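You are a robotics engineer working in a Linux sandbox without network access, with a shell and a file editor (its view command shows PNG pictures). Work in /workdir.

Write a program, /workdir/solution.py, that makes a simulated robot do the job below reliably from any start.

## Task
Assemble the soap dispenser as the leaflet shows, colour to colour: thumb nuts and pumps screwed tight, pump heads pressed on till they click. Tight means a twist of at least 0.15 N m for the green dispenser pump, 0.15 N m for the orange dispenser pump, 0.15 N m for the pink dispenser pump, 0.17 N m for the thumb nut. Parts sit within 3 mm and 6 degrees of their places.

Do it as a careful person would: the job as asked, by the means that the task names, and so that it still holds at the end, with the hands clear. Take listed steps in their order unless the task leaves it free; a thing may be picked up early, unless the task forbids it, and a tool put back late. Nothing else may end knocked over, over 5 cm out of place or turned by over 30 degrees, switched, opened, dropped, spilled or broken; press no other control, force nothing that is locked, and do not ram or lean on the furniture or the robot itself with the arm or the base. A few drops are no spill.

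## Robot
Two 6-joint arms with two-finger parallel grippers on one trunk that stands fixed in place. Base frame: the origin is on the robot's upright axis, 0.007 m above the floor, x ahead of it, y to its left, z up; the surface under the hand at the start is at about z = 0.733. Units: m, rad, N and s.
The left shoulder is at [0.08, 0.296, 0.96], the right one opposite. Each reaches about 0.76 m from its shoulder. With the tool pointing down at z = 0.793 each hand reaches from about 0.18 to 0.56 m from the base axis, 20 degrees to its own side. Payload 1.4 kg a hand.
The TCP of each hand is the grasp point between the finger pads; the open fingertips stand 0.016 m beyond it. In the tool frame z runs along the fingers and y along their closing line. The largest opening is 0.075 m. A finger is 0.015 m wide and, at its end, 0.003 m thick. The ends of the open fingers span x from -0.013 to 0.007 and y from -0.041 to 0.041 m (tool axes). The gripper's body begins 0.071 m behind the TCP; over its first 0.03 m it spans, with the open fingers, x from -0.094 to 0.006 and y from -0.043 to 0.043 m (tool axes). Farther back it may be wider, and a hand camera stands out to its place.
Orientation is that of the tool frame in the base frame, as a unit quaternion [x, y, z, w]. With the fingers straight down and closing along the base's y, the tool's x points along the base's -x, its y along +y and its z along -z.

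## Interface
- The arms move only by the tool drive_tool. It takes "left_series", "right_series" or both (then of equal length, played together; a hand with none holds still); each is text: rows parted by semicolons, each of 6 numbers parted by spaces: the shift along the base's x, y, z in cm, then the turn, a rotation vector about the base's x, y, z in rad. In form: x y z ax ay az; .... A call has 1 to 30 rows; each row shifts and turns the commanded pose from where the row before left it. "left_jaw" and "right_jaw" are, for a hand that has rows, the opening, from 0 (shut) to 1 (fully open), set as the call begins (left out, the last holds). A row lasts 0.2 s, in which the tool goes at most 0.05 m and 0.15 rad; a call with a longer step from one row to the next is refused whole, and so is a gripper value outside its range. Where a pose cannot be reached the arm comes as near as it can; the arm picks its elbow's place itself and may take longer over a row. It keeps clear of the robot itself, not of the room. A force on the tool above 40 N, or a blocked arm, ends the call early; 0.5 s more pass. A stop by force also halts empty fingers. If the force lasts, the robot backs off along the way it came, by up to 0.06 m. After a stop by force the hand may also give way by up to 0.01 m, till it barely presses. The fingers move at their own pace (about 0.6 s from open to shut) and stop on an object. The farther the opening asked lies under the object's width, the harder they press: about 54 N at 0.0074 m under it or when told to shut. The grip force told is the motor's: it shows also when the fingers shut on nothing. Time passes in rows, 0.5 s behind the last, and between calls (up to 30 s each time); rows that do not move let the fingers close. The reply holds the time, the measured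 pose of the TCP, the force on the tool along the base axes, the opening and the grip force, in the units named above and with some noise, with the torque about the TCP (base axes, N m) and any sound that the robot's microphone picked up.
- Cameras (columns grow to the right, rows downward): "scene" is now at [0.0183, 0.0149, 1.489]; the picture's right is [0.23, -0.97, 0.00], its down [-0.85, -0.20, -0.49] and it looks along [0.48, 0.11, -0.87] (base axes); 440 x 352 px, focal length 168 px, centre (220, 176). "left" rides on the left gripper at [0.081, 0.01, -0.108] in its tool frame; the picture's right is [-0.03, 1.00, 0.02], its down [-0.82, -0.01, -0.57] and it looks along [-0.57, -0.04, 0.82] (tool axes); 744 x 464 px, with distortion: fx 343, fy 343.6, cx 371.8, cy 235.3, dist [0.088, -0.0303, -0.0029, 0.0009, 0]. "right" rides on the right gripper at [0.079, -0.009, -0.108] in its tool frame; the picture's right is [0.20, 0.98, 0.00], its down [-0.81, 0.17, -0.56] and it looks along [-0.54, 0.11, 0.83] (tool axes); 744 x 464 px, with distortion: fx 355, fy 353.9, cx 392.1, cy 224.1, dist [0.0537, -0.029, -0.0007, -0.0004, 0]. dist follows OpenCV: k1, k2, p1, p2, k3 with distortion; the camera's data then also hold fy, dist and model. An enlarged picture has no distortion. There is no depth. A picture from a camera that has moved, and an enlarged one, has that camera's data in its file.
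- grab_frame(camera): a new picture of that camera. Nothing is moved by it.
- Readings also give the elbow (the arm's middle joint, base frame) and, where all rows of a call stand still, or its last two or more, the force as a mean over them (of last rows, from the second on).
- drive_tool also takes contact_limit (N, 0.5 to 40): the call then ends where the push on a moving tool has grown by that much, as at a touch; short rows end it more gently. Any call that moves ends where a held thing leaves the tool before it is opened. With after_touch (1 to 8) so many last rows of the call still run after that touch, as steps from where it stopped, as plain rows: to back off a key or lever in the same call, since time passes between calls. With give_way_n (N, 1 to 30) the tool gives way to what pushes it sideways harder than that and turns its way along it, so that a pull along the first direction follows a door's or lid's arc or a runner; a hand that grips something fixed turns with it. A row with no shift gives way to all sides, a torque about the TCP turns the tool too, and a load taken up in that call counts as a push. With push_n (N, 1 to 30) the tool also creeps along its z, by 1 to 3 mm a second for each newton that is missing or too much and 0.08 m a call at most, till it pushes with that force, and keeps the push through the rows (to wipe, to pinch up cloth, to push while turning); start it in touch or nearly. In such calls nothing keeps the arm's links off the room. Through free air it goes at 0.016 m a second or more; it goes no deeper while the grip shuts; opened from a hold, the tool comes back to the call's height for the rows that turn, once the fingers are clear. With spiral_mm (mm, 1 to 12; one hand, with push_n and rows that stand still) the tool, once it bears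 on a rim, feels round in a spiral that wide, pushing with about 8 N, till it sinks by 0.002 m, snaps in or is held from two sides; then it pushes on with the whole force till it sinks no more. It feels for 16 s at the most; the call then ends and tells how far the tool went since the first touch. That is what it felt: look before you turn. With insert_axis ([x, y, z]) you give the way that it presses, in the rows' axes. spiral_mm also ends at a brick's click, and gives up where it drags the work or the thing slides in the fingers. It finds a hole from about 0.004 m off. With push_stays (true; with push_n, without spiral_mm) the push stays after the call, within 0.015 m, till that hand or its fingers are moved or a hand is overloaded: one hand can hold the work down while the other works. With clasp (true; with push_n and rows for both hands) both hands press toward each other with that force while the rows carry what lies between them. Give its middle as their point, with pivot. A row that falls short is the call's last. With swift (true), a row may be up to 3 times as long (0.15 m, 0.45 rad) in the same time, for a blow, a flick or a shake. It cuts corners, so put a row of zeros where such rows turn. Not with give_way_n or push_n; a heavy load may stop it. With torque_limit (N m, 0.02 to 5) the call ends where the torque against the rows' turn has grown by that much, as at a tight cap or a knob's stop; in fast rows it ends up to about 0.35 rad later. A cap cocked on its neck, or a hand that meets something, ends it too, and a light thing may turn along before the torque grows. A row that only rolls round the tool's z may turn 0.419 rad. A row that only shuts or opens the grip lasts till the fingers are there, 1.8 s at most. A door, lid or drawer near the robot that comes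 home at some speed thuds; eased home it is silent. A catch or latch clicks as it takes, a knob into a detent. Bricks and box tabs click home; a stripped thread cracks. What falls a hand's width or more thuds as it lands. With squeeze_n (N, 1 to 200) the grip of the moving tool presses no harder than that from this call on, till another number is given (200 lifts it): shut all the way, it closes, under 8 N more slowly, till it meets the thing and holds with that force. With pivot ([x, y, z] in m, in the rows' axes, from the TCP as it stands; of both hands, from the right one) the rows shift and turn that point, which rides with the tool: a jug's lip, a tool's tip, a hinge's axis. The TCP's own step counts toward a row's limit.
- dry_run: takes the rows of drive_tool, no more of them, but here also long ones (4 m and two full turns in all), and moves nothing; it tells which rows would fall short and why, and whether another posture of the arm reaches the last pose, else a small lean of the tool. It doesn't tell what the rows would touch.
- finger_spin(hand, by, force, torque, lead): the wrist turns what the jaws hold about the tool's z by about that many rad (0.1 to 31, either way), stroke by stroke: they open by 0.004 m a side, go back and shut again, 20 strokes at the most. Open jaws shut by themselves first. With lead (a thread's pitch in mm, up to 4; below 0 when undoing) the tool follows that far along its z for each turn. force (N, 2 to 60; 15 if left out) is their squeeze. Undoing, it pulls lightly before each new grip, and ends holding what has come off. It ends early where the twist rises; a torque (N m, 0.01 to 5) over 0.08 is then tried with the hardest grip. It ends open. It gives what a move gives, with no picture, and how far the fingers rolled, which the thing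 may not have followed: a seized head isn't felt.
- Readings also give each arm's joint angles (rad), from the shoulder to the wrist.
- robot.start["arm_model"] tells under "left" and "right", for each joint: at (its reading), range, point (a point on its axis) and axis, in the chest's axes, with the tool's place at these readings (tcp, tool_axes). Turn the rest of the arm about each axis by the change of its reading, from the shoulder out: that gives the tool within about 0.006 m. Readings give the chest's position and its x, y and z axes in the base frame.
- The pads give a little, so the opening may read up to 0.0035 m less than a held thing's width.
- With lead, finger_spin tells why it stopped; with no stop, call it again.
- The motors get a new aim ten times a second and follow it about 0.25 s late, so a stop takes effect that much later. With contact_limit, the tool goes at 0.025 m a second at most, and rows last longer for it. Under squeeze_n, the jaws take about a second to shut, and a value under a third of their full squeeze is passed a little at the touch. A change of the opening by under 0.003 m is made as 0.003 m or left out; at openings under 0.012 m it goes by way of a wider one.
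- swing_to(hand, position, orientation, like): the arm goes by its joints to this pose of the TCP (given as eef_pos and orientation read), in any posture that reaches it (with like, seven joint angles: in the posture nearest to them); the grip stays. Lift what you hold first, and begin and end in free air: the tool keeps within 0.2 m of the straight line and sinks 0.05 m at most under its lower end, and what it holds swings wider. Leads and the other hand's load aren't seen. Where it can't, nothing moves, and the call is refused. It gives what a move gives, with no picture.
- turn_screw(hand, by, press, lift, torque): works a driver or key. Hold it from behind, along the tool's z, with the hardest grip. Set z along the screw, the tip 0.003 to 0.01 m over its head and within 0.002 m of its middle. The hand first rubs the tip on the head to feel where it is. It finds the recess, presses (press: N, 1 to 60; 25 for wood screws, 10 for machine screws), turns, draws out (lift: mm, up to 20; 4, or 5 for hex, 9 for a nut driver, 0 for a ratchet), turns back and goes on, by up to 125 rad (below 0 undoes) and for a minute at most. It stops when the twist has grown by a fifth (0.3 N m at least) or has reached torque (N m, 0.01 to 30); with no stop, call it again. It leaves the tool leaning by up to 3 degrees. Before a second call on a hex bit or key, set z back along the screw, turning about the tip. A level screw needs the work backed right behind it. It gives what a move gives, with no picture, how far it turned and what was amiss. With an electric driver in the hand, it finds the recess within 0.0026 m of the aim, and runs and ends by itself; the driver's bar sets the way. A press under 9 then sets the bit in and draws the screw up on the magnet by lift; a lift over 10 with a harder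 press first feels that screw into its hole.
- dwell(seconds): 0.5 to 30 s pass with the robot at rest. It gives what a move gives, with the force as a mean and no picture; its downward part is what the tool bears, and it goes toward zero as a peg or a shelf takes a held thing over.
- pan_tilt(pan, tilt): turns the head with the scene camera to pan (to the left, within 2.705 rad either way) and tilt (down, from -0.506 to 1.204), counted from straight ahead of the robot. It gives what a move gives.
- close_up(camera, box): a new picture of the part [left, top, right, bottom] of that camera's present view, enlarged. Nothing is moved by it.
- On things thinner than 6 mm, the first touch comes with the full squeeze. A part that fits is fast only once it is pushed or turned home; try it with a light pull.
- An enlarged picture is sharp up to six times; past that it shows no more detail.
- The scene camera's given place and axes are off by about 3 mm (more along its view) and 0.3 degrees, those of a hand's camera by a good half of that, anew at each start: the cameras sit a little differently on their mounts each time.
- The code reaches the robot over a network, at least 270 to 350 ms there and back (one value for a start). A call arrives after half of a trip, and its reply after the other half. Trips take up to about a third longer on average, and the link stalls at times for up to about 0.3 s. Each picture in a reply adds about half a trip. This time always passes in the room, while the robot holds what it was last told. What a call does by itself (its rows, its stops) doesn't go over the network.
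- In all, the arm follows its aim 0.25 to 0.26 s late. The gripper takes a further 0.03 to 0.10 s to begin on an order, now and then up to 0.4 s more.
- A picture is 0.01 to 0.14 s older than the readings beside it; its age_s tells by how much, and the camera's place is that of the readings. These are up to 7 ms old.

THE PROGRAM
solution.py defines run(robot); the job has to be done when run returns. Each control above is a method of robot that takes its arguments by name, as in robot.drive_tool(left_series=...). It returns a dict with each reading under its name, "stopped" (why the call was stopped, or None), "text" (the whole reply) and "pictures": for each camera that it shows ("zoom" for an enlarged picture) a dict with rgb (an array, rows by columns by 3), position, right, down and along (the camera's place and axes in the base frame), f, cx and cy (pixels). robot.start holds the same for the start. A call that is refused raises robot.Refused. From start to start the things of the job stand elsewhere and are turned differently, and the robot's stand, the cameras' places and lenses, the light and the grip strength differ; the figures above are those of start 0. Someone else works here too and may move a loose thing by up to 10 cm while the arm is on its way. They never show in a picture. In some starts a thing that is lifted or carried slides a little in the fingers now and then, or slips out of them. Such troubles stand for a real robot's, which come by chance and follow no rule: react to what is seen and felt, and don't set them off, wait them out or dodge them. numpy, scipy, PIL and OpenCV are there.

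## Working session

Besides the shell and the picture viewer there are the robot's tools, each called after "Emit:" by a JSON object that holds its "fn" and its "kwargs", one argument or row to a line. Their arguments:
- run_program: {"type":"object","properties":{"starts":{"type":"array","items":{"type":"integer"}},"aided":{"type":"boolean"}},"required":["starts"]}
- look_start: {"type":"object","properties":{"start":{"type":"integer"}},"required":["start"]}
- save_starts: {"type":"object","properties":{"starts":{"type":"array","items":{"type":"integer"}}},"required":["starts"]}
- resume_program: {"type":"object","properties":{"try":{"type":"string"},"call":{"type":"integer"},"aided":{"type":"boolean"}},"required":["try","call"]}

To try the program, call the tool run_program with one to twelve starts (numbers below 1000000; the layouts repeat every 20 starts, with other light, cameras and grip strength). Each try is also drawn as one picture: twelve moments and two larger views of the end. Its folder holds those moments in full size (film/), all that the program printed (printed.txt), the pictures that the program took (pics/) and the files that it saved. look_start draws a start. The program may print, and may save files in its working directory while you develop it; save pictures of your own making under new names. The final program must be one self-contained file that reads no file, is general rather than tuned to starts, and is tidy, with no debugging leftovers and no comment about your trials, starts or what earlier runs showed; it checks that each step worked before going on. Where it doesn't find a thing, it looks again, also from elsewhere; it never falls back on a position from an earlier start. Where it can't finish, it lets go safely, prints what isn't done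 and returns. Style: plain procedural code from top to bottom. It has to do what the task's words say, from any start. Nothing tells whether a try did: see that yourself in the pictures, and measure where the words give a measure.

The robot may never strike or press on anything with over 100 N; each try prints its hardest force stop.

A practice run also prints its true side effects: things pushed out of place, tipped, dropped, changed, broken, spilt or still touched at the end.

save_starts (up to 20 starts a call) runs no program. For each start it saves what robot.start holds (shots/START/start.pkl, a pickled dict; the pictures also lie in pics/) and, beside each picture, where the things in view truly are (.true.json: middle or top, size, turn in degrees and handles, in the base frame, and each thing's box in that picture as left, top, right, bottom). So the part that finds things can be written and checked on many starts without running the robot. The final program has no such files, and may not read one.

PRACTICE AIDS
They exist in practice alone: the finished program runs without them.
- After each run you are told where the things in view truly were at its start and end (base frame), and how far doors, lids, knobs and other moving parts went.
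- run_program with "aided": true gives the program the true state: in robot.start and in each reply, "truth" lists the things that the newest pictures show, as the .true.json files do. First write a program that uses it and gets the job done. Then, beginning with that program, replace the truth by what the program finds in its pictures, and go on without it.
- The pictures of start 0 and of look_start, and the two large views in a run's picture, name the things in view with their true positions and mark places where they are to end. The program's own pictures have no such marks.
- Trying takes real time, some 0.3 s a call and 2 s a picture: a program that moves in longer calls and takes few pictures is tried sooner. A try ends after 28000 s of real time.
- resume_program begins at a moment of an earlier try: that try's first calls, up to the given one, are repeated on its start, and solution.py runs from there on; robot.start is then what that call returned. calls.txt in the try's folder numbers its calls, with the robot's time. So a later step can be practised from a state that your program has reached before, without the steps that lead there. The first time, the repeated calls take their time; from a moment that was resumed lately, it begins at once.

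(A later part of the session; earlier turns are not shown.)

```bash
cd /workdir; cat src/g_hand.py; cat exp/dev1.py
```

```text
# ---------------------------------------------------------------- handling parts

def hand_views(robot, hand, part):
    """A whole picture, which also tells where the hand is, and the closest ones of a part that both hands can take."""
    whole, close = locate_hand(robot, hand, part), []
    for h, margin, most in [(hand, 100, 3.5)] + [(other_hand(hand), 45, 6)] * (ARM[other_hand(hand)]["watched"] is part):
        uv = project(dict(ARM[h]["lens"], T=true_camera(h, CALIBRATION["x"])), apply(part["T"], part["outline"]))[0]
        zoom = min(np.min(ARM[h]["frame"] / (np.ptp(uv, axis=0) + margin)), most)
        middle = apply(part["T"], (part["outline"].min(0) + part["outline"].max(0)) / 2)
        close.append(whole if zoom < 1.5 and h == hand else hand_picture(robot, h, middle, max(zoom, 1)))
    return whole, close


def confirm(robot, hand, part, root):
    """Refine the pose of a part in front of the hand; it is an error if the part's place shows and is empty."""
    before, (whole, close) = part["T"], hand_views(robot, hand, part)
    fit = align(close, bodies(), [index_of(part)], [part], middle_of(part), root)
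    weigh_pixels(whole, part)
    covered = coverage(whole, part)
    trace("seen", part, dict(fit, covered=covered), gap(before, part["T"]))
    keep("confirm " + part["name"], *([whole] + close)[-2:])
    if fit["count"] < 25:
        part["T"] = before
    elif fit["found"] + 0.3 * min(covered, 0.6) < (0.33 if part["paint"] == CHROME else 0.45) or fit["far"] > 5:
        part.update(T=before, sure=False, landmark=False, fitted=False)
        raise RuntimeError("it isn't where it was expected")
    part["last"] = part["T"]


def check_in_hand(robot, hand):
    """Measure how the held part lies between the pads, where it may have slid or swung."""
    part = ARM[hand]["held"]
    whole, close = hand_views(robot, hand, part)
    before, sight, fits = part["T"], np.r_[unit(middle_of(part) - whole["T"][:3, 3]), 0, 0, 0], []
    for shift, turn, depth, handicap in ((0.001, 2.5, 0.002 * (len(close) - 1), 0), (0.005, 10, 0.005, 0.03)):
        part["T"] = before
        root = np.kron(np.eye(2), tool(hand)[:3, :3]) @ spread([shift, 0.0005, shift], [0.7, turn, 0.7])
        root = np.c_[root - np.outer(sight, sight @ root), depth * sight,
                     np.r_[0, 0, 0, before[:3, 2] * np.radians(turn) * (part["kind"] != "bar")]]
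        fit = align(close, bodies(), [index_of(part)], [part], tool(hand)[:3, 3], without_spin(part, root))
        fits.append((fit["score"] - handicap, fit["found"], part["T"]))
        trace("held", part, fit, gap(part["in_hand"], inv(tool(hand)) @ part["T"]))
    _, found, part["T"] = max(fits, key=lambda fit: fit[0])
    keep("held " + part["name"], *([whole] + close)[-2:])
    require(found > 0.25, "it can't be made out in the hand")
    part["in_hand"] = inv(tool(hand)) @ part["T"]
    return close


def go_to(robot, hand, T):
    q, room = solve(hand, T)
    require(room > -0.06 and travel(robot, hand, q), "there is no way for the %s hand" % hand)


def grip(robot, hand, part, width, force=200):
    set_jaw(robot, hand, 0, squeeze_n=force)
    trace("grip", ARM[hand]["opening"] * 1000, width * 1000)
    if ARM[hand]["opening"] < width / 3:
        part.update(fitted=False, sure=False, ruled_out=[middle_of(part)], T=None)
    require(-0.0045 < ARM[hand]["opening"] - width < 0.0025, "the fingers didn't close on it as they should")


def between_pads(H, G):
    """A part's pose H in the tool frame after the closing pads have centred it and set it straight."""
    H = shifted(H, [0, -apply(H, G[:3, 3])[1], 0])
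    return pose(R=rot(np.cross(H[:3, 2], unit(H[:3, 2] * [1, 0, 1])))) @ H


def pick_up(robot, hand, part, G, width):
    require(park(robot, other_hand(hand)), "the other arm can't make way")
    set_jaw(robot, hand, width + 0.03)
    go_to(robot, hand, hovering(part["T"] @ G))
    for back, doubt in ((0.022, 0.002), (0, 0.001)):
        confirm(robot, hand, part, resting_doubt(part, doubt, 1200 * doubt))
        slide(robot, hand, part["T"] @ G @ pose([0, 0, -back]), 0.005, width + JAW_ROOM)
    part.update(sure=False, landmark=False, fitted=False, origin=part["T"])
    require(settle(robot, hand, part["T"] @ G, 0.0012, upright=1) < 0.0035, "the hand doesn't get round it")
    grip(robot, hand, part, width)
    part["in_hand"] = between_pads(inv(tool(hand)) @ part["T"], G)
    ARM[hand]["held"] = part
    under_deck = DECK_EDGE + 0.008 - apply(inv(WORLD["base"]) @ part["T"], part["outline"])[:, 0].min()
    if under_deck > 0:
        slide(robot, hand, shifted(tool(hand), 0.005 * UP + under_deck * WORLD["base"][:3, 0]), 0.005)
    slide(robot, hand, shifted(tool(hand), UP * lift_from(part, part["T"])))
    check_in_hand(robot, hand)


def holding_at(hand, P):
    return P @ inv(ARM[hand]["held"]["in_hand"])


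def carry_over(robot, hand, P, rise):
    """Take the held part over the place P, if it can still be put there as it now lies in the hand."""
    arm = ARM[hand]
    go_to(robot, hand, holding_at(hand, shifted(P, rise * UP)))
    check_in_hand(robot, hand)
    q, room = solve(hand, holding_at(hand, P))
    clear = distances(obstacles(arm["held"]), *arm_balls(hand, q[None], arm["opening"]))[0]
    trace("over", room, clear * 1000)
    return room > -0.02 and clear > -0.002


def let_go(robot, hand):
    """Ease off, open the fingers and draw them back."""
    arm = ARM[hand]
    arm["held"] = None
    drive(robot, hand, [joints(hand) + arm["bias"]])
    if arm["jaw"] < 0.001:
        set_jaw(robot, hand, arm["opening"] + JAW_ROOM)
    T = tool(hand)
    slide(robot, hand, T @ pose([0, 0, -0.026]))
    slide(robot, hand, hovering(T), 0.012)


def put_down(robot, hand, P, tilting=False):
    """Set the held part down at a resting pose, or tilted so that it drops into that pose."""
    part = ARM[hand]["held"]
    Q = set_down(part, P, inv(part["in_hand"])[None])[0] @ part["in_hand"] if tilting else P
    carry_over(robot, hand, Q, lift_from(part, P))
    for height in (lift_from(part, P) - 0.007, 0.005)[part["kind"] != "pump":]:
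        above = shifted(Q, height * UP)
        slide(robot, hand, holding_at(hand, above), 0.005)
        settle(robot, hand, holding_at(hand, above), 0.0015, apply(above, [0, 0, part["outline"][:, 2].min()]))
    slide(robot, hand, holding_at(hand, shifted(Q, -0.002 * UP)), 0.003)
    show(hand, part, Q, "put")
    part.update(T=P, last=P, sure=False)
    let_go(robot, hand)


def shake(robot, hand, T):
    """Circle a little round a pose, so that a chamfer can draw the held part in."""
    angles = np.linspace(0, 2.5 * np.pi, 8)
    circle = [shifted(T, r * np.array([np.cos(a), np.sin(a), 0])) for a, r in zip(angles, [0.002] * 7 + [0])]
    drive(robot, hand, led(hand, solve(hand, np.array(circle))[0]))


def peck(robot, hand, T):
    """Lift the tool a little, bring it down to a pose with each joint coming from its usual side, and bear on lightly."""
    here, q, above = solve(hand, np.array([shifted(tool(hand), (T[2, 3] + 0.004 - tool(hand)[2, 3]) * UP), T,
                                           shifted(T, 0.006 * UP)]))[0]
    back = np.where(np.abs(above - q) * LEVERS > 0.0015, above - q, 0.0015 / LEVERS)
    aims = led(hand, [here] + [q + share * back for share in (1, 1, 0.6, 0.3, 0)])
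    drive(robot, hand, aims + [aims[-1] + strain(hand, q, -force * UP) for force in (1.5, 3.5, 6, 6, 2.5)])


def push(robot, hand, aim, rows=3):
    """Ramp the aims up to, or down from, a strain against something that holds the hand."""
    drive(robot, hand, np.linspace(ARM[hand]["aim"], aim + ARM[hand]["bias"], rows + 1)[1:])


def swung(T, P, angle):
    """A pose carried round the upright axis of P."""
    return P @ spin(angle) @ inv(P) @ T


def swing(robot, hand, T, P, angle, force=0.0, step=0.25, **options):
    """Carry the tool from pose T round the axis of P, bearing down with a force."""
    turns = np.linspace(0, angle, int(abs(angle) / step) + 2)[1:]
    path, room = solve(hand, np.array([swung(T, P, a) for a in turns]))
    path = path[np.minimum.accumulate(room) > -0.03]
    aims = [aim + strain(hand, q, -force * UP) for aim, q in zip(led(hand, path), path)]
    return len(path) > 0 and drive(robot, hand, aims, swift=True, **options)

import pickle, time
LOG=[];T0=time.time();TR=open('trace.txt','w') if __name__ not in('dv','__main__x') else None
STD=('stops so far','clock','left_','right_','chest','head pan','left joints allow','right joints allow')
def fm(a,n=1): return np.array2string(np.round(np.asarray(a,float),n),separator=' ',suppress_small=True,max_line_width=300).replace('  ',' ').replace('  ',' ')
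def fg(d): return fm(d[:3]*1000)+fm(np.degrees(d[3:]))
def trace(what,*a):
    if TR is None and what not in ('plan','recognised'): return
    if what=='drive':
        h,r=a;A=ARM[h];LOG.append((h,A['aim'],A['q'],A['wrench'],r['clock']))
        ROB['Mz']='Mz %.2f'%A['wrench'][5]
        x=[l for l in r['text'].split('\n') if not l.startswith(STD)]
        if not x: return
        s='SAID '+' | '.join(x)
    elif what=='locate': s='locate %s n=%d found=%.2f far=%.1f %s'%(a[0],a[1]['count'],a[1]['found'],a[1]['far'],fg(a[2]))
    elif what in('held','seen','below'): s='%s %s n=%d f=%.2f s=%.2f c=%.2f %s at %s %s'%(what,a[0]['name'],a[1]['count'],a[1]['found'],a[1]['score'],a[1].get('covered',0),fg(a[2]),mine(a[0]),truth_of(a[0]))
    elif what=='recognised':
        F=sorted(a[1],key=lambda f:-f[0]);F=F[:1]+[f for f in F[1:] if np.abs(f[2]-F[0][2])[:3,2].max()>.2 or np.linalg.norm((f[2]-F[0][2])[:3,3])>.004][:1]
        s='recognised %s (%d) '%(a[0]['name'],len(a[1]))+' | '.join('%.2f %.2f %s'%(f[0],f[1],mine(dict(a[0],T=f[2]))) for f in F)+(' '+truth_of(dict(a[0],T=F[0][2])) if F else '')
    elif what=='settle': s='settle %s %d %.2f'%(a[0],a[1],a[2]*1000)
    else: s=what+' '+' '.join(fm(x,2) if isinstance(x,(np.ndarray,float,np.floating)) else str(x) for x in a)
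    if TR is None: return print(s)
    TR.write('%d %.0f/%.0f %s\n'%(ROB['n'],ROB['clock'],time.time()-T0,s));TR.flush()
ROB={'n':0,'clock':0,'truth':{}}
class Spy:
    def __init__(s,r): s.r=r;s.start=r.start;s.Refused=r.Refused
    def __getattr__(s,k):
        def f(**kw):
            ROB['n']+=1;r=getattr(s.r,k)(**kw);ROB['clock']=r.get('clock',ROB['clock']);ROB['last']=r if 'left_grip_force' in r else ROB.get('last')
            if r.get('truth'):
                new=r['truth'];nn=[t for t in new if 'nut' in t['name']];on=[t for t in ROB['truth'] if 'nut' in t['name']]
                if len(nn)==1 and len(on)==2: on=[max(on,key=lambda t:np.linalg.norm(np.subtract(t['centre'],nn[0]['centre'])) if not any(a['held'] is not None and a['held']['kind']=='nut' for a in ARM.values()) else -t.get('stamp',0)*t.get('moving',0))]
                elif len(nn)==2: on=[]
                for t in nn: t['stamp']=ROB['n'];t['moving']=all(t['centre']!=u['centre'] for u in ROB['truth']) or any(t['centre']==u['centre'] and u.get('moving') for u in ROB['truth'])
                ROB['truth']=new+on+[t for t in ROB['truth'] if t['name'] not in [u['name'] for u in new] and 'nut' not in t['name']]
            return r
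        return f
def mine(p):
    o=p['outline'];c=(o.min(0)+o.max(0))/2+(p['kind']=='nut')*kit([0,0,1.3]);T=p['T']
    return '%s yaw %.0f tilt %.1f'%(fm(apply(T,c)*1e3),np.degrees(np.arctan2(T[1,0],T[0,0])),np.degrees(np.arccos(np.clip(T[2,2],-1,1))))
def truth_of(part):
    """true middle (world mm), yaw, tilt"""
    L=[t for t in ROB['truth'] if t['name'].split()[-1]==part['kind'] and (part['paint'] not in COLOURS or t['name'].startswith(COLOURS[part['paint']]))]
    if not L: return 'no truth'
    t=min(L,key=lambda t:np.linalg.norm(apply(WORLD['true'],t['centre'])-part['T'][:3,3]))
    return 'TRUE %s yaw %.0f tilt %d'%(fm(apply(WORLD['true'],t['centre'])*1000*WORLD['size']/WORLD.get('truesize',WORLD['size'])),np.degrees(wrap(np.radians(t['yaw'])+np.arctan2(WORLD['true'][1,0],WORLD['true'][0,0]))),t['tilt'])
def world_from_truth(robot):
    L=robot.start['truth'];tr={t['name']:t for t in L}
    b=tr['dispenser board'];hd=tr['dispenser holder']
    M=inv(pose(hd['centre'][:2]+[hd['foot_top_z'][0]],rot(UP*np.radians(b['yaw']))))
    WORLD.update(size=b['size'][0]/.578,base=M,true=M,eye=M@view_of(robot.start['pictures']['scene'])['T'])
    WORLD['board']=dict(T=np.eye(4),shape=board_shape((GREEN,ORANGE,PINK)),landmark=True)
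    fit_leaflet(dict(view_of(robot.start['pictures']['scene']),T=WORLD['eye']))
    for t in L:
        kind=t['name'].split()[-1]
        if kind not in('bottle','bar','nut','pump','head'): continue
        T=pose(t['centre'][:2]+[t['foot_top_z'][0]+(kit(43.7) if kind=='pump' else 0)],rot(UP*np.radians(t['yaw'])))
        if kind=='head': T=T@pose(kit([0,8.5,0]))
        paint={v:k for k,v in COLOURS.items()}.get(t['name'].split()[0],BLACK if kind=='bar' else CHROME)
        WORLD['parts'].append(dict(new_part(kind,paint),T=M@T))
def save_state(tag):
    pickle.dump((WORLD,ARM,CALIBRATION,ROB['n']),open('state_%s.pkl'%tag,'wb'));pickle.dump(LOG,open('log.pkl','wb'));trace('STATE',tag)
def load_state(f):
    W,A,C,n=pickle.load(open(f,'rb'));WORLD.update(W);ARM.update(A);CALIBRATION.update(C);ROB['n']=n
def show(hand,part,P,tag):
    A=ARM[hand];R=WORLD['base'][:3,:3];F=R@A['wrench'][:3];M=R@A['wrench'][3:]+np.cross(tool(hand)[:3,3]-P[:3,3],F)
    trace(tag,fg(gap(P,part['T'])),'F',fm(F),fm(M,2),'dq',fm((A['aim']-A['q']-A['bias'])*1e3,0),'open %.1f'%(A['opening']*1e3),'grip',ROB['last'][hand+'_grip_force'])
def keep(what,*views):
    import copy
    with open('views.pkl','ab') as f: pickle.dump((what,[{k:cv2.imencode('.png' if k=='hidden' else '.jpg',v[k],[cv2.IMWRITE_JPEG_QUALITY,97,cv2.IMWRITE_JPEG_SAMPLING_FACTOR,0x111111]*(k=='rgb'))[1] if k in('rgb','hidden') else v[k] for k in('rgb','f','c','hidden','T','fingers')} for v in views],dict({k:v for k,v in WORLD.items() if k!='lens'},n=ROB['n'],truth=ROB['truth'],tools={h:tool(h) for h in HANDS},openings={h:ARM[h]['opening'] for h in HANDS},parts=[dict(p,outline=None) for p in WORLD['parts']])),f)
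def tie_truth(robot):
    tr={t['name']:t for t in robot.start.get('truth',[])}
    if tr:
        b=tr['dispenser board'];hd=tr['dispenser holder'];ROB['truth']=robot.start['truth']
        WORLD.update(true=inv(pose(hd['centre'][:2]+[hd['foot_top_z'][0]],rot(UP*np.radians(b['yaw'])))),truesize=b['size'][0]/.578)
```

```bash
cd /workdir; cat src/d_arm.py
```

```text
# ---------------------------------------------------------------- where the hands truly are

# Per arm: joint offsets, sag per N m, the mount's nudge, the camera's nudge, passing joint errors. Last: the scale.
ERRORS = {"left": slice(0, 30), "right": slice(30, 60)}
PASSING = np.radians([0.06, 0.05, 0.05, 0.06, 0.06, 0.06])
ARM_DOUBT = np.r_[np.radians([0.8, 0.8, 1, 3, 2.5, 3]), np.radians([0.001, 0.03, 0.05, 0.12, 0.25, 0.001]),
                  0.013, 0.01, 0.007, np.radians([0.45, 0.45, 0.5]), [0.0018] * 3, np.radians([0.2] * 3), PASSING]
ARM_GUESS = np.r_[np.zeros(6), np.radians([0, 0.035, 0.02, 0.33, 0.45, 0]), 0, 0, 0, 0, -0.011, 0, np.zeros(12)]
PLAY = np.radians([0.13, 0.03, 0.0, 0.02, 0.10, 0.03])
FRICTION = np.array([0.007, 0.013, 0.011, 0.011, 0.009, 0.006])
STIFFNESS = np.array([80.0, 80, 80, 10, 10, 10])
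FULL_OPENING = 0.075
CALIBRATION = {}
ARM = {"left": {}, "right": {}}


def weight_torques(hand, q):
    places, axes, T = chain(hand, q)
    middles = [places[..., 1:3, :].mean(-2), places[..., 2:4, :].mean(-2), places[..., 3:5, :].mean(-2), places[..., 4, :],
               T[..., :3, 3] + T[..., :3, :3] @ [-0.04, 0, -0.09]]
    torques = np.zeros(np.shape(q))
    for link, (mass, middle) in enumerate(zip((1.3, 1.0, 0.45, 0.4, 0.75), middles), 2):
        lever = middle[..., None, :] - places[..., :link, :]
        torques[..., :link] += (np.cross(lever, -9.81 * mass * UP) * axes[..., :link, :]).sum(-1)
    return torques


def joint_errors(hand, q, x):
    e = x[ERRORS[hand]]
    return e[:6] + e[6:12] * weight_torques(hand, q) + e[24:]


def mounting(hand, x):
    return WORLD["base"] @ nudged(pose(ARM_BASE[hand]), x[ERRORS[hand]][12:18]) @ pose(-ARM_BASE[hand])


def rescaled(T, factor):
    """Poses moved away from the head camera, whose pictures leave the kit's distance open."""
    T = np.array(T)
    T[..., :3, 3] = WORLD["eye"][:3, 3] + (T[..., :3, 3] - WORLD["eye"][:3, 3]) * factor
    return T


def true_tool(hand, q, x=None):
    x = CALIBRATION["x"] if x is None else x
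    return rescaled(mounting(hand, x) @ fk(hand, q + joint_errors(hand, q, x)), 1 + x[-1])


def solve(hand, T):
    """Motor angles that truly bring the tool to world poses, and their room to the limits."""
    x = CALIBRATION["x"]
    q, room = ik(hand, inv(mounting(hand, x)) @ rescaled(T, 1 / (1 + x[-1])))
    q = q - joint_errors(hand, q, x)
    return q, np.minimum(room + 0.02, np.minimum(q - JOINT_LOW, JOINT_HIGH - q).min(-1))


def joints(hand):
    """The motors' angles, with the gears' play and what the links yield when the hand bears on something."""
    arm = ARM[hand]
    ahead = arm.get("aim", arm["q"]) - arm["q"] - arm["bias"]
    return arm["q"] + arm["play"] - ARM_GUESS[6:12] * STIFFNESS * (ahead - np.clip(ahead, -1.5 * FRICTION, 1.5 * FRICTION))


def tool(hand):
    return true_tool(hand, joints(hand))


def true_camera(hand, x):
    mount = nudged(ARM[hand]["mount"], x[ERRORS[hand]][18:24])
    return true_tool(hand, joints(hand), x) @ pose(mount[:3, 3] * (1 + x[-1]), mount[:3, :3])


def take_readings(reply):
    for hand, arm in ARM.items():
        q = (np.delete(reply[hand + "_joint angles"], 2) - JOINT_ZERO) * JOINT_SIGN[hand]
        T = pose(reply[hand + "_eef_pos"], Rotation.from_quat(reply[hand + "_orientation"]).as_matrix())
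        weights = np.array([6, 6, 6, 1, 1, 1])
        A = np.r_[jacobian(hand, q) * weights[:, None], np.eye(6)]
        q = q + np.linalg.lstsq(A, np.r_[gap(fk(hand, q), T) * weights, np.zeros(6)], rcond=None)[0]
        moved = q - arm.get("q", q)
        arm.update(q=q, moved=moved, play=np.clip(arm["play"] - moved, -PLAY, PLAY), travel=arm["travel"] + np.abs(moved),
                   opening=reply[hand + "_opening"], wrench=np.r_[reply[hand + "_ft_force"], reply[hand + "_moment"]])
        carry(hand)


def carry(hand):
    part = ARM[hand]["held"]
    if part is not None:
        part["T"] = tool(hand) @ part["in_hand"]


def wake(robot):
    CALIBRATION.update(x=np.r_[ARM_GUESS, ARM_GUESS, 0.0], cover=np.diag(np.r_[ARM_DOUBT, ARM_DOUBT, 0.015] ** 2))
    for arm in ARM.values():
        arm.clear()
        arm.update(play=np.zeros(6), travel=np.zeros(6), held=None, watched=None, bias=np.zeros(6), trips=0)
    take_readings(robot.start)
    for hand, arm in ARM.items():
        arm.update(aim=arm["q"], jaw=FULL_OPENING, frame=robot.start["pictures"][hand]["rgb"].shape[1::-1],
                   lens=view_of(robot.start["pictures"][hand]))
        arm["mount"] = inv(fk(hand, arm["q"])) @ arm["lens"]["T"]


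def hide_hand(view, hand):
    """Mark what a hand's fingers and palm may hide in a view."""
    T, half = tool(hand), 500 * ARM[hand]["opening"] - 0.3
    sections = [[[x, y, z] for x in (8, back) for y in (half, half + thick)]
                for z, back, thick in ((18, -7, 5), (0, -21, 9), (-20, -39, 17), (-42, -72, 30), (-70, -96, 33))]
    palm = [[x, y, z] for x in (8, -96) for y in (-60, 60) for z in (-57, -85)]
    pieces = [np.concatenate(sections[i:i + 3]) * [1, side, 1] for i in (0, 2) for side in (1, -1)] + [np.array(palm)]
    for corners, mark in zip(pieces, [FINGER] * 4 + [COVERED]):
        X = apply(T, corners / 1000)
        uv, depth = project(view, X)
        if depth.min() > 0.005 or depth.max() > 0.1 and np.linalg.norm(view["T"][:3, 3] - T[:3, 3]) < 0.15:
            cv2.fillConvexPoly(view["hidden"], cv2.convexHull(np.clip(uv, -2e4, 2e4).astype(np.int32)), mark)
            view["fingers"].append(ConvexHull(apply(inv(view["T"]), X)).equations)


def hide_arms(view, hands, skipped=0):
    for hand in hands:
        points, radii = arm_balls(hand, joints(hand)[None], ARM[hand]["opening"])
        upper_arm = np.linspace(apply(WORLD["base"], ARM_BASE[hand]), points[0, -1], 6)
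        for uv, depth, radius in zip(*project(view, np.r_[points[0, skipped:], upper_arm]), np.r_[radii[skipped:], [0.05] * 6]):
            if depth > 0.1:
                cv2.circle(view["hidden"], uv.astype(int).tolist(), int(view["f"] * (radius + 0.005) / depth), COVERED, -1)


def zoom_box(frame, middle, zoom):
    half = np.array(frame) / zoom / 2
    middle = np.clip(middle, half, frame - half)
    return [float(v) for v in np.r_[middle - half, middle + half]]


def hand_picture(robot, hand, at=None, zoom=1.0):
    arm, T = ARM[hand], true_camera(hand, CALIBRATION["x"])
    middle = np.zeros(2) if at is None else project(dict(arm["lens"], T=T), at)[0]
    reply = robot.close_up(camera=hand, box=zoom_box(arm["frame"], middle, zoom))
    view = view_of(reply["pictures"]["zoom"])
    view["T"] = T
    hide_hand(view, other_hand(hand))
    hide_hand(view, hand)
    hide_arms(view, [other_hand(hand)], 2 * len(FINGER_BALLS))
    return view


def locate_hand(robot, hand, doubtful=None):
    """Take a picture, find the hand camera's true pose from it and improve the arm's calibration."""
    arm, x, cover = ARM[hand], CALIBRATION["x"], CALIBRATION["cover"]
    passing = np.arange(len(x))[ERRORS[hand]][24:]
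    kept = np.ones(len(x))
    kept[passing] = np.exp(-arm["travel"] / 0.15 - 0.15)
    x, cover = x * kept, cover * np.outer(kept, kept)
    cover[passing, passing] += (1 - kept[passing] ** 2) * PASSING ** 2
    CALIBRATION.update(x=x, cover=cover)
    arm["travel"] = np.zeros(6)
    carry(hand)
    view = hand_picture(robot, hand)
    expected = view["T"]
    J = np.zeros((6, len(x)))
    for i in np.r_[ERRORS[hand], len(x) - 1]:
        J[:, i] = gap(expected, true_camera(hand, x + 1e-5 * np.eye(len(x))[i])) / 1e-5
    prior = 1.5 * J @ cover @ J.T + spread(0.001, 0.25) ** 2
    steady = [i for i, b in enumerate(bodies()) if b is not doubtful and b is not arm["held"] and b["landmark"]]
    fit = align([view], bodies(), steady, [view], expected[:3, 3], np.linalg.cholesky(prior))
    view["located"] = fit["count"] > 60 and fit["found"] > 0.42 and fit["far"] < 6
    trace("locate", hand, fit, gap(expected, view["T"]))
    if view["located"]:
        known = np.linalg.inv(fit["cover"])
        gained = known - np.linalg.inv(prior)
        blunt = np.linalg.inv(np.eye(6) + gained @ spread(0.00012, 0.03) ** 2)
        cover = np.linalg.inv(np.linalg.inv(cover) + J.T @ blunt @ gained @ J)
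        CALIBRATION.update(x=x + cover @ J.T @ blunt @ known @ gap(expected, view["T"]), cover=(cover + cover.T) / 2)
    view["T"] = true_camera(hand, CALIBRATION["x"])
    carry(hand)
    return view


# ---------------------------------------------------------------- keeping clear

def finger_balls():
    balls = []
    for z in (14.5, 10, 4, -3, -12, -22, -35, -52):
        radius = min(2.5 + 0.27 * (16 - z) + 0.0022 * (16 - z) ** 2, 28) / 2
        back = np.interp(-z, (-16, 0, 20, 37, 50), (-4, -19, -35, -55, -95)) + radius
        balls += [[x, radius, z, radius] for x in np.linspace(back, 6.5 - radius, 4)]
    return np.array(balls) / 1000


DECK_EDGE = 0.164
TRUNK = np.array([box(ANY, (-0.2, DECK_EDGE), (-0.5, 0.5), (0.805, 0.85)), rod(ANY, 0, 0, (0, 1.6), 0.06)]
                 + [rod(ANY, *ARM_BASE[h][:2], (0.84, 1.1), 0.058) for h in HANDS])
FINGER_BALLS = finger_balls()
PALM_BALLS = np.array([[x, y, -73, 15] for x in (-81, -57, -32, -8) for y in (-30, 0, 30)] + [[-82, 0, -95, 18]]
                      + [[-44, 0, z, 32] for z in (-100, -125, -150, -172)]) / 1000


def hand_balls(hand, opening):
    """Balls (x, y, z, radius) that fill the hand and its camera, in the tool frame."""
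    mount = ARM[hand]["mount"]
    case = mount[:3, 3] - 0.02 * mount[:3, 2]
    stalk = np.c_[np.linspace([-0.01, 0, case[2]], case, 8), [0.007] * 7 + [0.019]]
    finger = FINGER_BALLS + [0, opening / 2, 0, 0]
    return np.r_[finger, finger * [1, -1, 1, 1], PALM_BALLS, stalk]


def part_balls(part):
    """Balls that fill a part, in its own frame."""
    balls = []
    for kind, _, *numbers in part["shape"]:
        middle, half = np.array(numbers[:3]), np.array(numbers[3:6])
        radius = min(half.min(), 0.012)
        if kind != HOLE and radius > 0.001:
            counts = np.ceil(half / max(radius, 0.007) - 0.01).astype(int)
            grid = np.meshgrid(*[np.linspace(radius - h, h - radius, n) for h, n in zip(half, counts)])
            balls += [[*(middle + p), radius] for p in np.stack(grid, -1).reshape(-1, 3)]
    return np.array(balls)


def arm_balls(hand, q, opening, load=None):
    """World places (batch, ball, 3) and radii of the balls that fill an arm and its load."""
    own = hand_balls(hand, opening)
    if load is not None:
        extra = part_balls(load)
        own = np.r_[own, np.c_[apply(load["in_hand"], extra[:, :3]), extra[:, 3]]]
    x = CALIBRATION["x"]
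    places, axes, T = chain(hand, q + joint_errors(hand, q, x))
    limbs = [places[:, 4] + 0.055 * axes[:, 4], places[:, 3:5].mean(1) + 0.03 * axes[:, 4]]
    limbs += [places[:, 3] + (places[:, 2] - places[:, 3]) * t for t in np.linspace(0, 1, 6)]
    points = np.concatenate([own[:, :3] @ T[:, :3, :3].transpose(0, 2, 1) + T[:, None, :3, 3], np.stack(limbs, 1)], 1)
    eye = WORLD["eye"][:3, 3]
    return eye + (apply(mounting(hand, x), points) - eye) * (1 + x[-1]), np.r_[own[:, 3], 0.042, 0.042, [0.05] * 6]


def furniture():
    """Coarse solids of the board's fittings, the desk, the walls, the leaflet and the robot's own deck."""
    rows = [box(ANY, span(0, 289), (-204, 94), (-40, 0)), box(ANY, span(0, 148), span(0, 41), (0, FLOOR_Z)),
            box(ANY, span(0, 93), span(0, 23), (0, 23.5)), box(ANY, (200, 240), (-170, 60), (0, RACK_Z))]
    rows += [rod(ANY, x, -160, (0, 7), 3.1) for x in (-120, -60, 0)]
    for s in (-1, 1):
        rows += [rod(ANY, s * POST_X, 0, (0, SHOULDER_Z), 6), rod(ANY, s * POST_X, 0, (0, STUD_Z), 3),
                 box(ANY, span(s * 97, 2.6), (-117, -73), (0, 12))]
    room = np.array([box(ANY, (-0.7, 0.7), (-0.24, 0.7), (-0.3, kit(DESK_Z))), box(ANY, (-1.2, -0.6), (0.03, 1), (-1, 2)),
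                     box(ANY, (-0.7, -0.39), (0.01, 1), (-1, 0.04)), box(ANY, (0.58, 1), (-0.3, 1), (-1, 2)),
                     box(ANY, (0.42, 1), (0.02, 1), (-1, 2))])
    return [{"T": np.eye(4), "shape": solids(rows)}, {"T": np.eye(4), "shape": room}] + WORLD["screens"]


def distances(things, points, radii, enough=0.03):
    """The least gap between each set of balls and the things, counted up to enough."""
    flat = points.reshape(-1, 3).T.astype(np.float32, order="C")
    radii = np.broadcast_to(radii, points.shape[:-1]).ravel().astype(np.float32)
    least = np.full(len(radii), enough, np.float32)
    low, high = (flat - radii).min(1, initial=9) - enough, (flat + radii).max(1, initial=-9) + enough
    for thing in things:
        shape, T = thing["shape"].astype(np.float32), thing["T"].astype(np.float32)
        middle, half = apply(T, shape[:, 2:5]), shape[:, 5:8] @ np.abs(T[:3, :3]).T
        close = ((middle + half > low) & (middle - half < high)).all(1)
        for i in np.flatnonzero(close & (shape[:, 0] != HOLE) & (shape[:, 5:7].min(1) > 0.001)):
            near = np.flatnonzero(flat[2] - radii < middle[i, 2] + half[i, 2] + enough)
            x, y, z = np.abs(T[:3, :3].T @ (flat[:, near] - middle[i, :, None].astype(np.float32)))
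            hx, hy, hz = shape[i, 5:8]
            a, b = (x - hx, y - hy) if shape[i, 0] == BOX else (np.hypot(x, y) - hx, -1)
            outside = np.sqrt(np.maximum(a, 0) ** 2 + np.maximum(b, 0) ** 2 + np.maximum(z - hz, 0) ** 2)
            inside = np.minimum(np.maximum(np.maximum(a, b), z - hz), 0)
            least[near] = np.minimum(least[near], outside + inside - radii[near])
    return least.reshape(points.shape[:-1]).min(-1)


def obstacles(*ignored):
    """All that the arms keep clear of; a missing part counts where it was last seen."""
    parts = [p for p in WORLD["parts"] if not any(p is other for other in ignored)]
    return furniture() + [p for p in parts if p["T"] is not None] + [
        dict(p, T=p["last"]) for p in parts if p["T"] is None and p["last"] is not None and p["last"][2, 3] < 0.02]


def other_hand(hand):
    return HANDS[hand == "left"]


def trunk_room(hand, q):
    """The gap to the trunk as the robot's own guard reckons it, from the motors' angles."""
    balls, T = hand_balls(hand, FULL_OPENING), fk(hand, q)
    balls = balls[(balls[:, 3] > 0.012) | (balls[:, 2] > 0.012)]
    points = balls[:, :3] @ T[:, :3, :3].transpose(0, 2, 1) + T[:, None, :3, 3]
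    return distances([{"T": np.eye(4), "shape": TRUNK}], points, balls[:, 3] + 0.008)


def clearance(hand, q, things):
    """Free room round the arm and its load at each set of joint angles, the other arm included."""
    arm, other = ARM[hand], other_hand(hand)
    points, radii = arm_balls(hand, q, max(arm["opening"], arm["jaw"]), arm["held"])
    theirs, their_radii = arm_balls(other, joints(other)[None], ARM[other]["opening"])
    between = np.linalg.norm(points[:, ::-3, None] - theirs[0, ::-3], axis=-1) - radii[::-3, None] - their_radii[::-3]
    return np.min([distances(things, points, radii), between.min((1, 2)) - 0.02, trunk_room(hand, q)], 0)


LEVERS = np.array([0.55, 0.55, 0.4, 0.25, 0.2, 0.15])


def find_route(hand, goal, berth):
    """Joint waypoints to the goal that give everything this berth, except near the ends; or None."""
    start, things = joints(hand), obstacles(ARM[hand]["held"])
    ends = clearance(hand, np.array([start, goal]), things) - 0.002

    def length(a, b):
        return np.linalg.norm((a - b) * LEVERS, axis=-1)

    def free(a, b):
        q = np.linspace(a, b, int(length(a, b) / 0.012) + 2)
        wanted = np.minimum((ends + 6 * berth * np.c_[length(q, start), length(q, goal)]).min(1), berth)
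        return (clearance(hand, q, things) >= wanted).all()

    def raised(q):
        T = true_tool(hand, q)
        inward = unit((apply(WORLD["base"], ARM_BASE[hand]) - T[:3, 3]) * [1, 1, 0])
        found, room = solve(hand, np.array([shifted(T, UP * up + inward * back) for up in (0.04, 0.08, 0.13, 0.19)
                                            for back in (0, 0.04, 0.09)]))
        return [p for p in found[room > 0.03] if free(q, p)]

    if free(start, goal):
        return [goal]
    outs, ins = [start] + raised(start), [goal] + raised(goal)
    pairs = sorted(((a, b) for a in outs for b in ins), key=lambda p: length(start, p[0]) + length(*p) + length(p[1], goal))
    for a, b in pairs[:25] + pairs[25::4]:
        if free(a, b):
            return [a, b, goal]
    rng = np.random.default_rng(1)
    for attempt in range(150):
        a, b = outs[rng.integers(len(outs))], ins[rng.integers(len(ins))]
        via = a + (b - a) * rng.uniform(size=6)
        via[1:4] += (np.array([0.1, 0.0, 1.1]) - via[1:4]) * rng.uniform(0.2, 1) + rng.normal(size=3) * attempt / 500
        via = np.clip(via, JOINT_LOW + 0.05, JOINT_HIGH - 0.05)
        if free(a, via) and free(via, b):
            return [a, via, b, goal]
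    return None


# ---------------------------------------------------------------- moving

def restate_aims(robot):
    """A stop resets both hands' commanded poses, from which all rows count; set them anew."""
    for hand, arm in ARM.items():
        T = fk(hand, arm["aim"])
        try:
            take_readings(robot.swing_to(hand=hand, position=T[:3, 3].tolist(),
                                         orientation=Rotation.from_matrix(T[:3, :3]).as_quat().tolist(),
                                         like=np.insert(arm["aim"] * JOINT_SIGN[hand] + JOINT_ZERO, 2, 0).tolist()))
        except robot.Refused as refusal:
            trace("refused", hand, refusal)
            arm["aim"] = arm["q"]


def drive(robot, hand, aims, jaw=None, **options):
    """Send the motors through these joint aims, a row or more for each.

    False if the arm's reach or a torque limit ended the move; any other stop is an error."""
    arm, rows = ARM[hand], []
    for aim in aims:
        aim = np.clip(aim, np.maximum(JOINT_LOW, [-9, -9, -1.2, -9, -9, -9]) + 0.005, JOINT_HIGH - 0.005)
        count = 1
        while True:
            poses = fk(hand, np.linspace(arm["aim"], aim, count + 1))
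            steps = np.array([gap(a, b) for a, b in zip(poses, poses[1:])])
            excess = max(np.linalg.norm(steps[:, :3], axis=1).max() / 0.035, np.linalg.norm(steps[:, 3:], axis=1).max() / 0.145,
                         np.abs(aim - arm["aim"]).max() / count / 0.2) / (2.5 if options.get("swift") else 1)
            if excess <= 1:
                break
            count = max(count + 1, int(count * excess))
        rows += ["%.4f %.4f %.4f %.6f %.6f %.6f" % (*(s[:3] * 100), *s[3:]) for s in steps]
        arm["aim"] = aim
    if jaw is not None:
        arm["jaw"] = float(np.clip(jaw, 0, FULL_OPENING))
        options[hand + "_jaw"] = arm["jaw"] / FULL_OPENING
    for first in range(0, len(rows), 30):
        reply = robot.drive_tool(**{hand + "_series": ";".join(rows[first:first + 30])}, **options)
        take_readings(reply)
        arm.update(said=reply["text"], stop=str(reply["stopped"]))
        trace("drive", hand, reply)
        if reply["stopped"] or "out of reach" in reply["text"]:
            arm["aim"], stop = arm["q"], arm["stop"]
            if "left the tool" in stop and arm["held"] is not None:
                arm["held"].update(T=None, last=arm["held"]["T"])
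                arm["held"] = None
            restate_aims(robot)
            require(not reply["stopped"] or "torque" in stop and "torque_limit" in options, stop)
            return False
    return True


def led(hand, path):
    """Aims that take the joints along a path in spite of their friction and play."""
    aims, last = [], joints(hand)
    ahead = np.clip(ARM[hand]["aim"] - last - ARM[hand]["bias"], -0.5 * FRICTION, 0.5 * FRICTION)
    for q in path:
        moves = np.abs(q - last) * LEVERS > 0.0003
        ahead, last = np.where(moves, np.sign(q - last) * FRICTION, ahead), np.where(moves, q, last)
        aims.append(last + ahead + ARM[hand]["bias"])
    return aims


def settle(robot, hand, T, tolerance=0.0007, points=None, upright=0.4):
    """Ease the tool to a pose close by; the miss is judged at world points that ride with it."""
    arm = ARM[hand]
    points = T[None, :3, 3] if points is None else np.atleast_2d(points)
    way = np.zeros(6)

    def misses(q):
        now = true_tool(hand, q)
        off = (apply(now @ inv(T), points) - points) * [1, 1, upright]
        return np.r_[off.ravel() / np.sqrt(len(points)), 0.03 * gap(T, now)[3:]]

    for attempt in range(8):
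        miss = misses(joints(hand))
        if np.linalg.norm(miss) < tolerance * (1 + attempt / 8):
            break
        rates = np.array([misses(joints(hand) + 1e-4 * e) - miss for e in np.eye(6)]).T / 1e-4
        options = []
        for chosen in itertools.product((0, 1), repeat=6):
            A = rates * chosen
            step = np.linalg.solve(A.T @ A + 0.02 ** 2 * np.eye(6), -A.T @ miss)
            options.append((np.linalg.norm(miss + A @ step) + 0.0003 * LEVERS @ chosen, step))
        step = min(options[1:], key=lambda option: option[0])[1]
        ahead = arm["aim"] - joints(hand) - arm["bias"]
        fresh = np.maximum(np.minimum(ahead * np.sign(step), 1.3 * FRICTION), 0.8 * FRICTION) * np.sign(step)
        ahead = np.where(step * way > 0, ahead, np.where(step != 0, fresh, np.clip(ahead, -0.5 * FRICTION, 0.5 * FRICTION)))
        way = np.sign(step)
        drive(robot, hand, [joints(hand) + arm["bias"] + ahead + step])
    trace("settle", hand, attempt, np.linalg.norm(misses(joints(hand))))
    return np.linalg.norm(misses(joints(hand)))


def straight(A, B, step):
    d = gap(A, B)
    count = int(max(np.linalg.norm(d[:3]) / step, np.linalg.norm(d[3:]) / 0.1)) + 1
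    return np.array([nudged(A, d * (i + 1) / count) for i in range(count)])


def slide(robot, hand, T, step=0.008, jaw=None):
    """Move the tool in a straight line, or as far along it as the arm reaches."""
    path, room = solve(hand, straight(tool(hand), T, step))
    path = path[np.minimum.accumulate(room) > -0.1]
    return len(path) > 0 and drive(robot, hand, led(hand, path), jaw)


def travel(robot, hand, goal):
    """Take the arm to these joint angles through free air."""
    arm, route = ARM[hand], find_route(hand, goal, 0.02) or find_route(hand, goal, 0.007)
    if route is None:
        return False
    arm["watched"] = None
    for q in route:
        if np.abs(q - joints(hand)).max() > 0.004:
            ease = min(0.5, 0.008 / np.linalg.norm((q - joints(hand)) * LEVERS))
            path = [joints(hand) + (q - joints(hand)) * t for t in (ease, 1 - ease, 1)]
            if not drive(robot, hand, led(hand, path)):
                return False
            arm["trips"] += 1
            arm["bias"] += np.clip(q - joints(hand), -0.02, 0.02) * (np.abs(arm["moved"]) > 0.02) / min(arm["trips"] + 2, 10)
    return True


def set_jaw(robot, hand, opening, **options):
    drive(robot, hand, [ARM[hand]["aim"]], opening, **options)


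def strain(hand, q, force=(0, 0, 0), torque=(0, 0, 0)):
    """How far the aims have to lie beyond the joints for the tool to exert this world force and torque."""
    R = WORLD["base"][:3, :3]
    return jacobian(hand, q).T @ np.r_[R.T @ force, R.T @ torque] / STIFFNESS


def rest_posture(hand):
    """The folded posture in which an arm is least in the head camera's and the other arm's way."""
    side, eye = 1 if hand == "left" else -1, WORLD["eye"][:3, 3]
    q = np.array([[side * turn, back, fold, 1.3, 0, 0] for turn in np.arange(0, 0.85, 0.05) for back in (-0.5, -0.4, -0.3)
                  for fold in (0.1, 0.25, 0.4)])
    points, radii = arm_balls(hand, q, FULL_OPENING)
    room = np.minimum(distances(furniture(), points, radii, 0.045), (points[..., 2] - radii).min(1) - 0.09)
    shadow = eye + (points - eye) * eye[2] / (eye[2] - points[..., 2:])
    covered = np.array([points, shadow])[..., :2]
    intrusion = (np.minimum(covered - WORK_AREA[0], WORK_AREA[1] - covered).min(3) + radii).max((0, 2))
    return q[np.argmin(np.maximum(intrusion, 0) - 6 * room + 0.02 * np.abs(q[:, :2]).sum(1))]


def park(robot, hand):
    goal = ARM[hand]["rest"]
    return np.abs(goal - joints(hand)).max() < 0.15 or travel(robot, hand, goal)


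def calibrate(robot, hand):
    """Look at the holder from several postures till the arm's errors are known."""
    rng = np.random.default_rng(2)
    n = 1500
    q = rng.uniform([-1.2, -0.3, -0.7, 0.2, -0.8, -1.8], [1.2, 1.0, 0.8, 1.45, 0.8, 1.8], (n, 6))
    camera = true_tool(hand, q) @ ARM[hand]["mount"]
    sight = np.einsum("nji,nj->ni", camera[:, :3, :3], [0, -0.04, 0] - camera[:, :3, 3])
    q = q[(np.abs(sight[:, 0]) < 0.5 * sight[:, 2]) & (np.abs(sight[:, 1] / sight[:, 2] + 0.2) < 0.25) & (sight[:, 2] < 0.45)]
    q = q[distances(obstacles(), *arm_balls(hand, q, FULL_OPENING), 0.06) > 0.055]
    q = q[(true_tool(hand, q)[:, 2, 3] > 0.16) & (clearance(hand, q, []) > 0.025)]
    visited = [joints(hand)]
    located = 0
    while located < 5 and len(visited) < 10 and len(q):
        visited.append(q[np.linalg.norm(q[:, None] - np.array(visited), axis=2).min(1).argmax()])
        if travel(robot, hand, visited[-1]):
            located += locate_hand(robot, hand)["located"]
    return located >= 3
```

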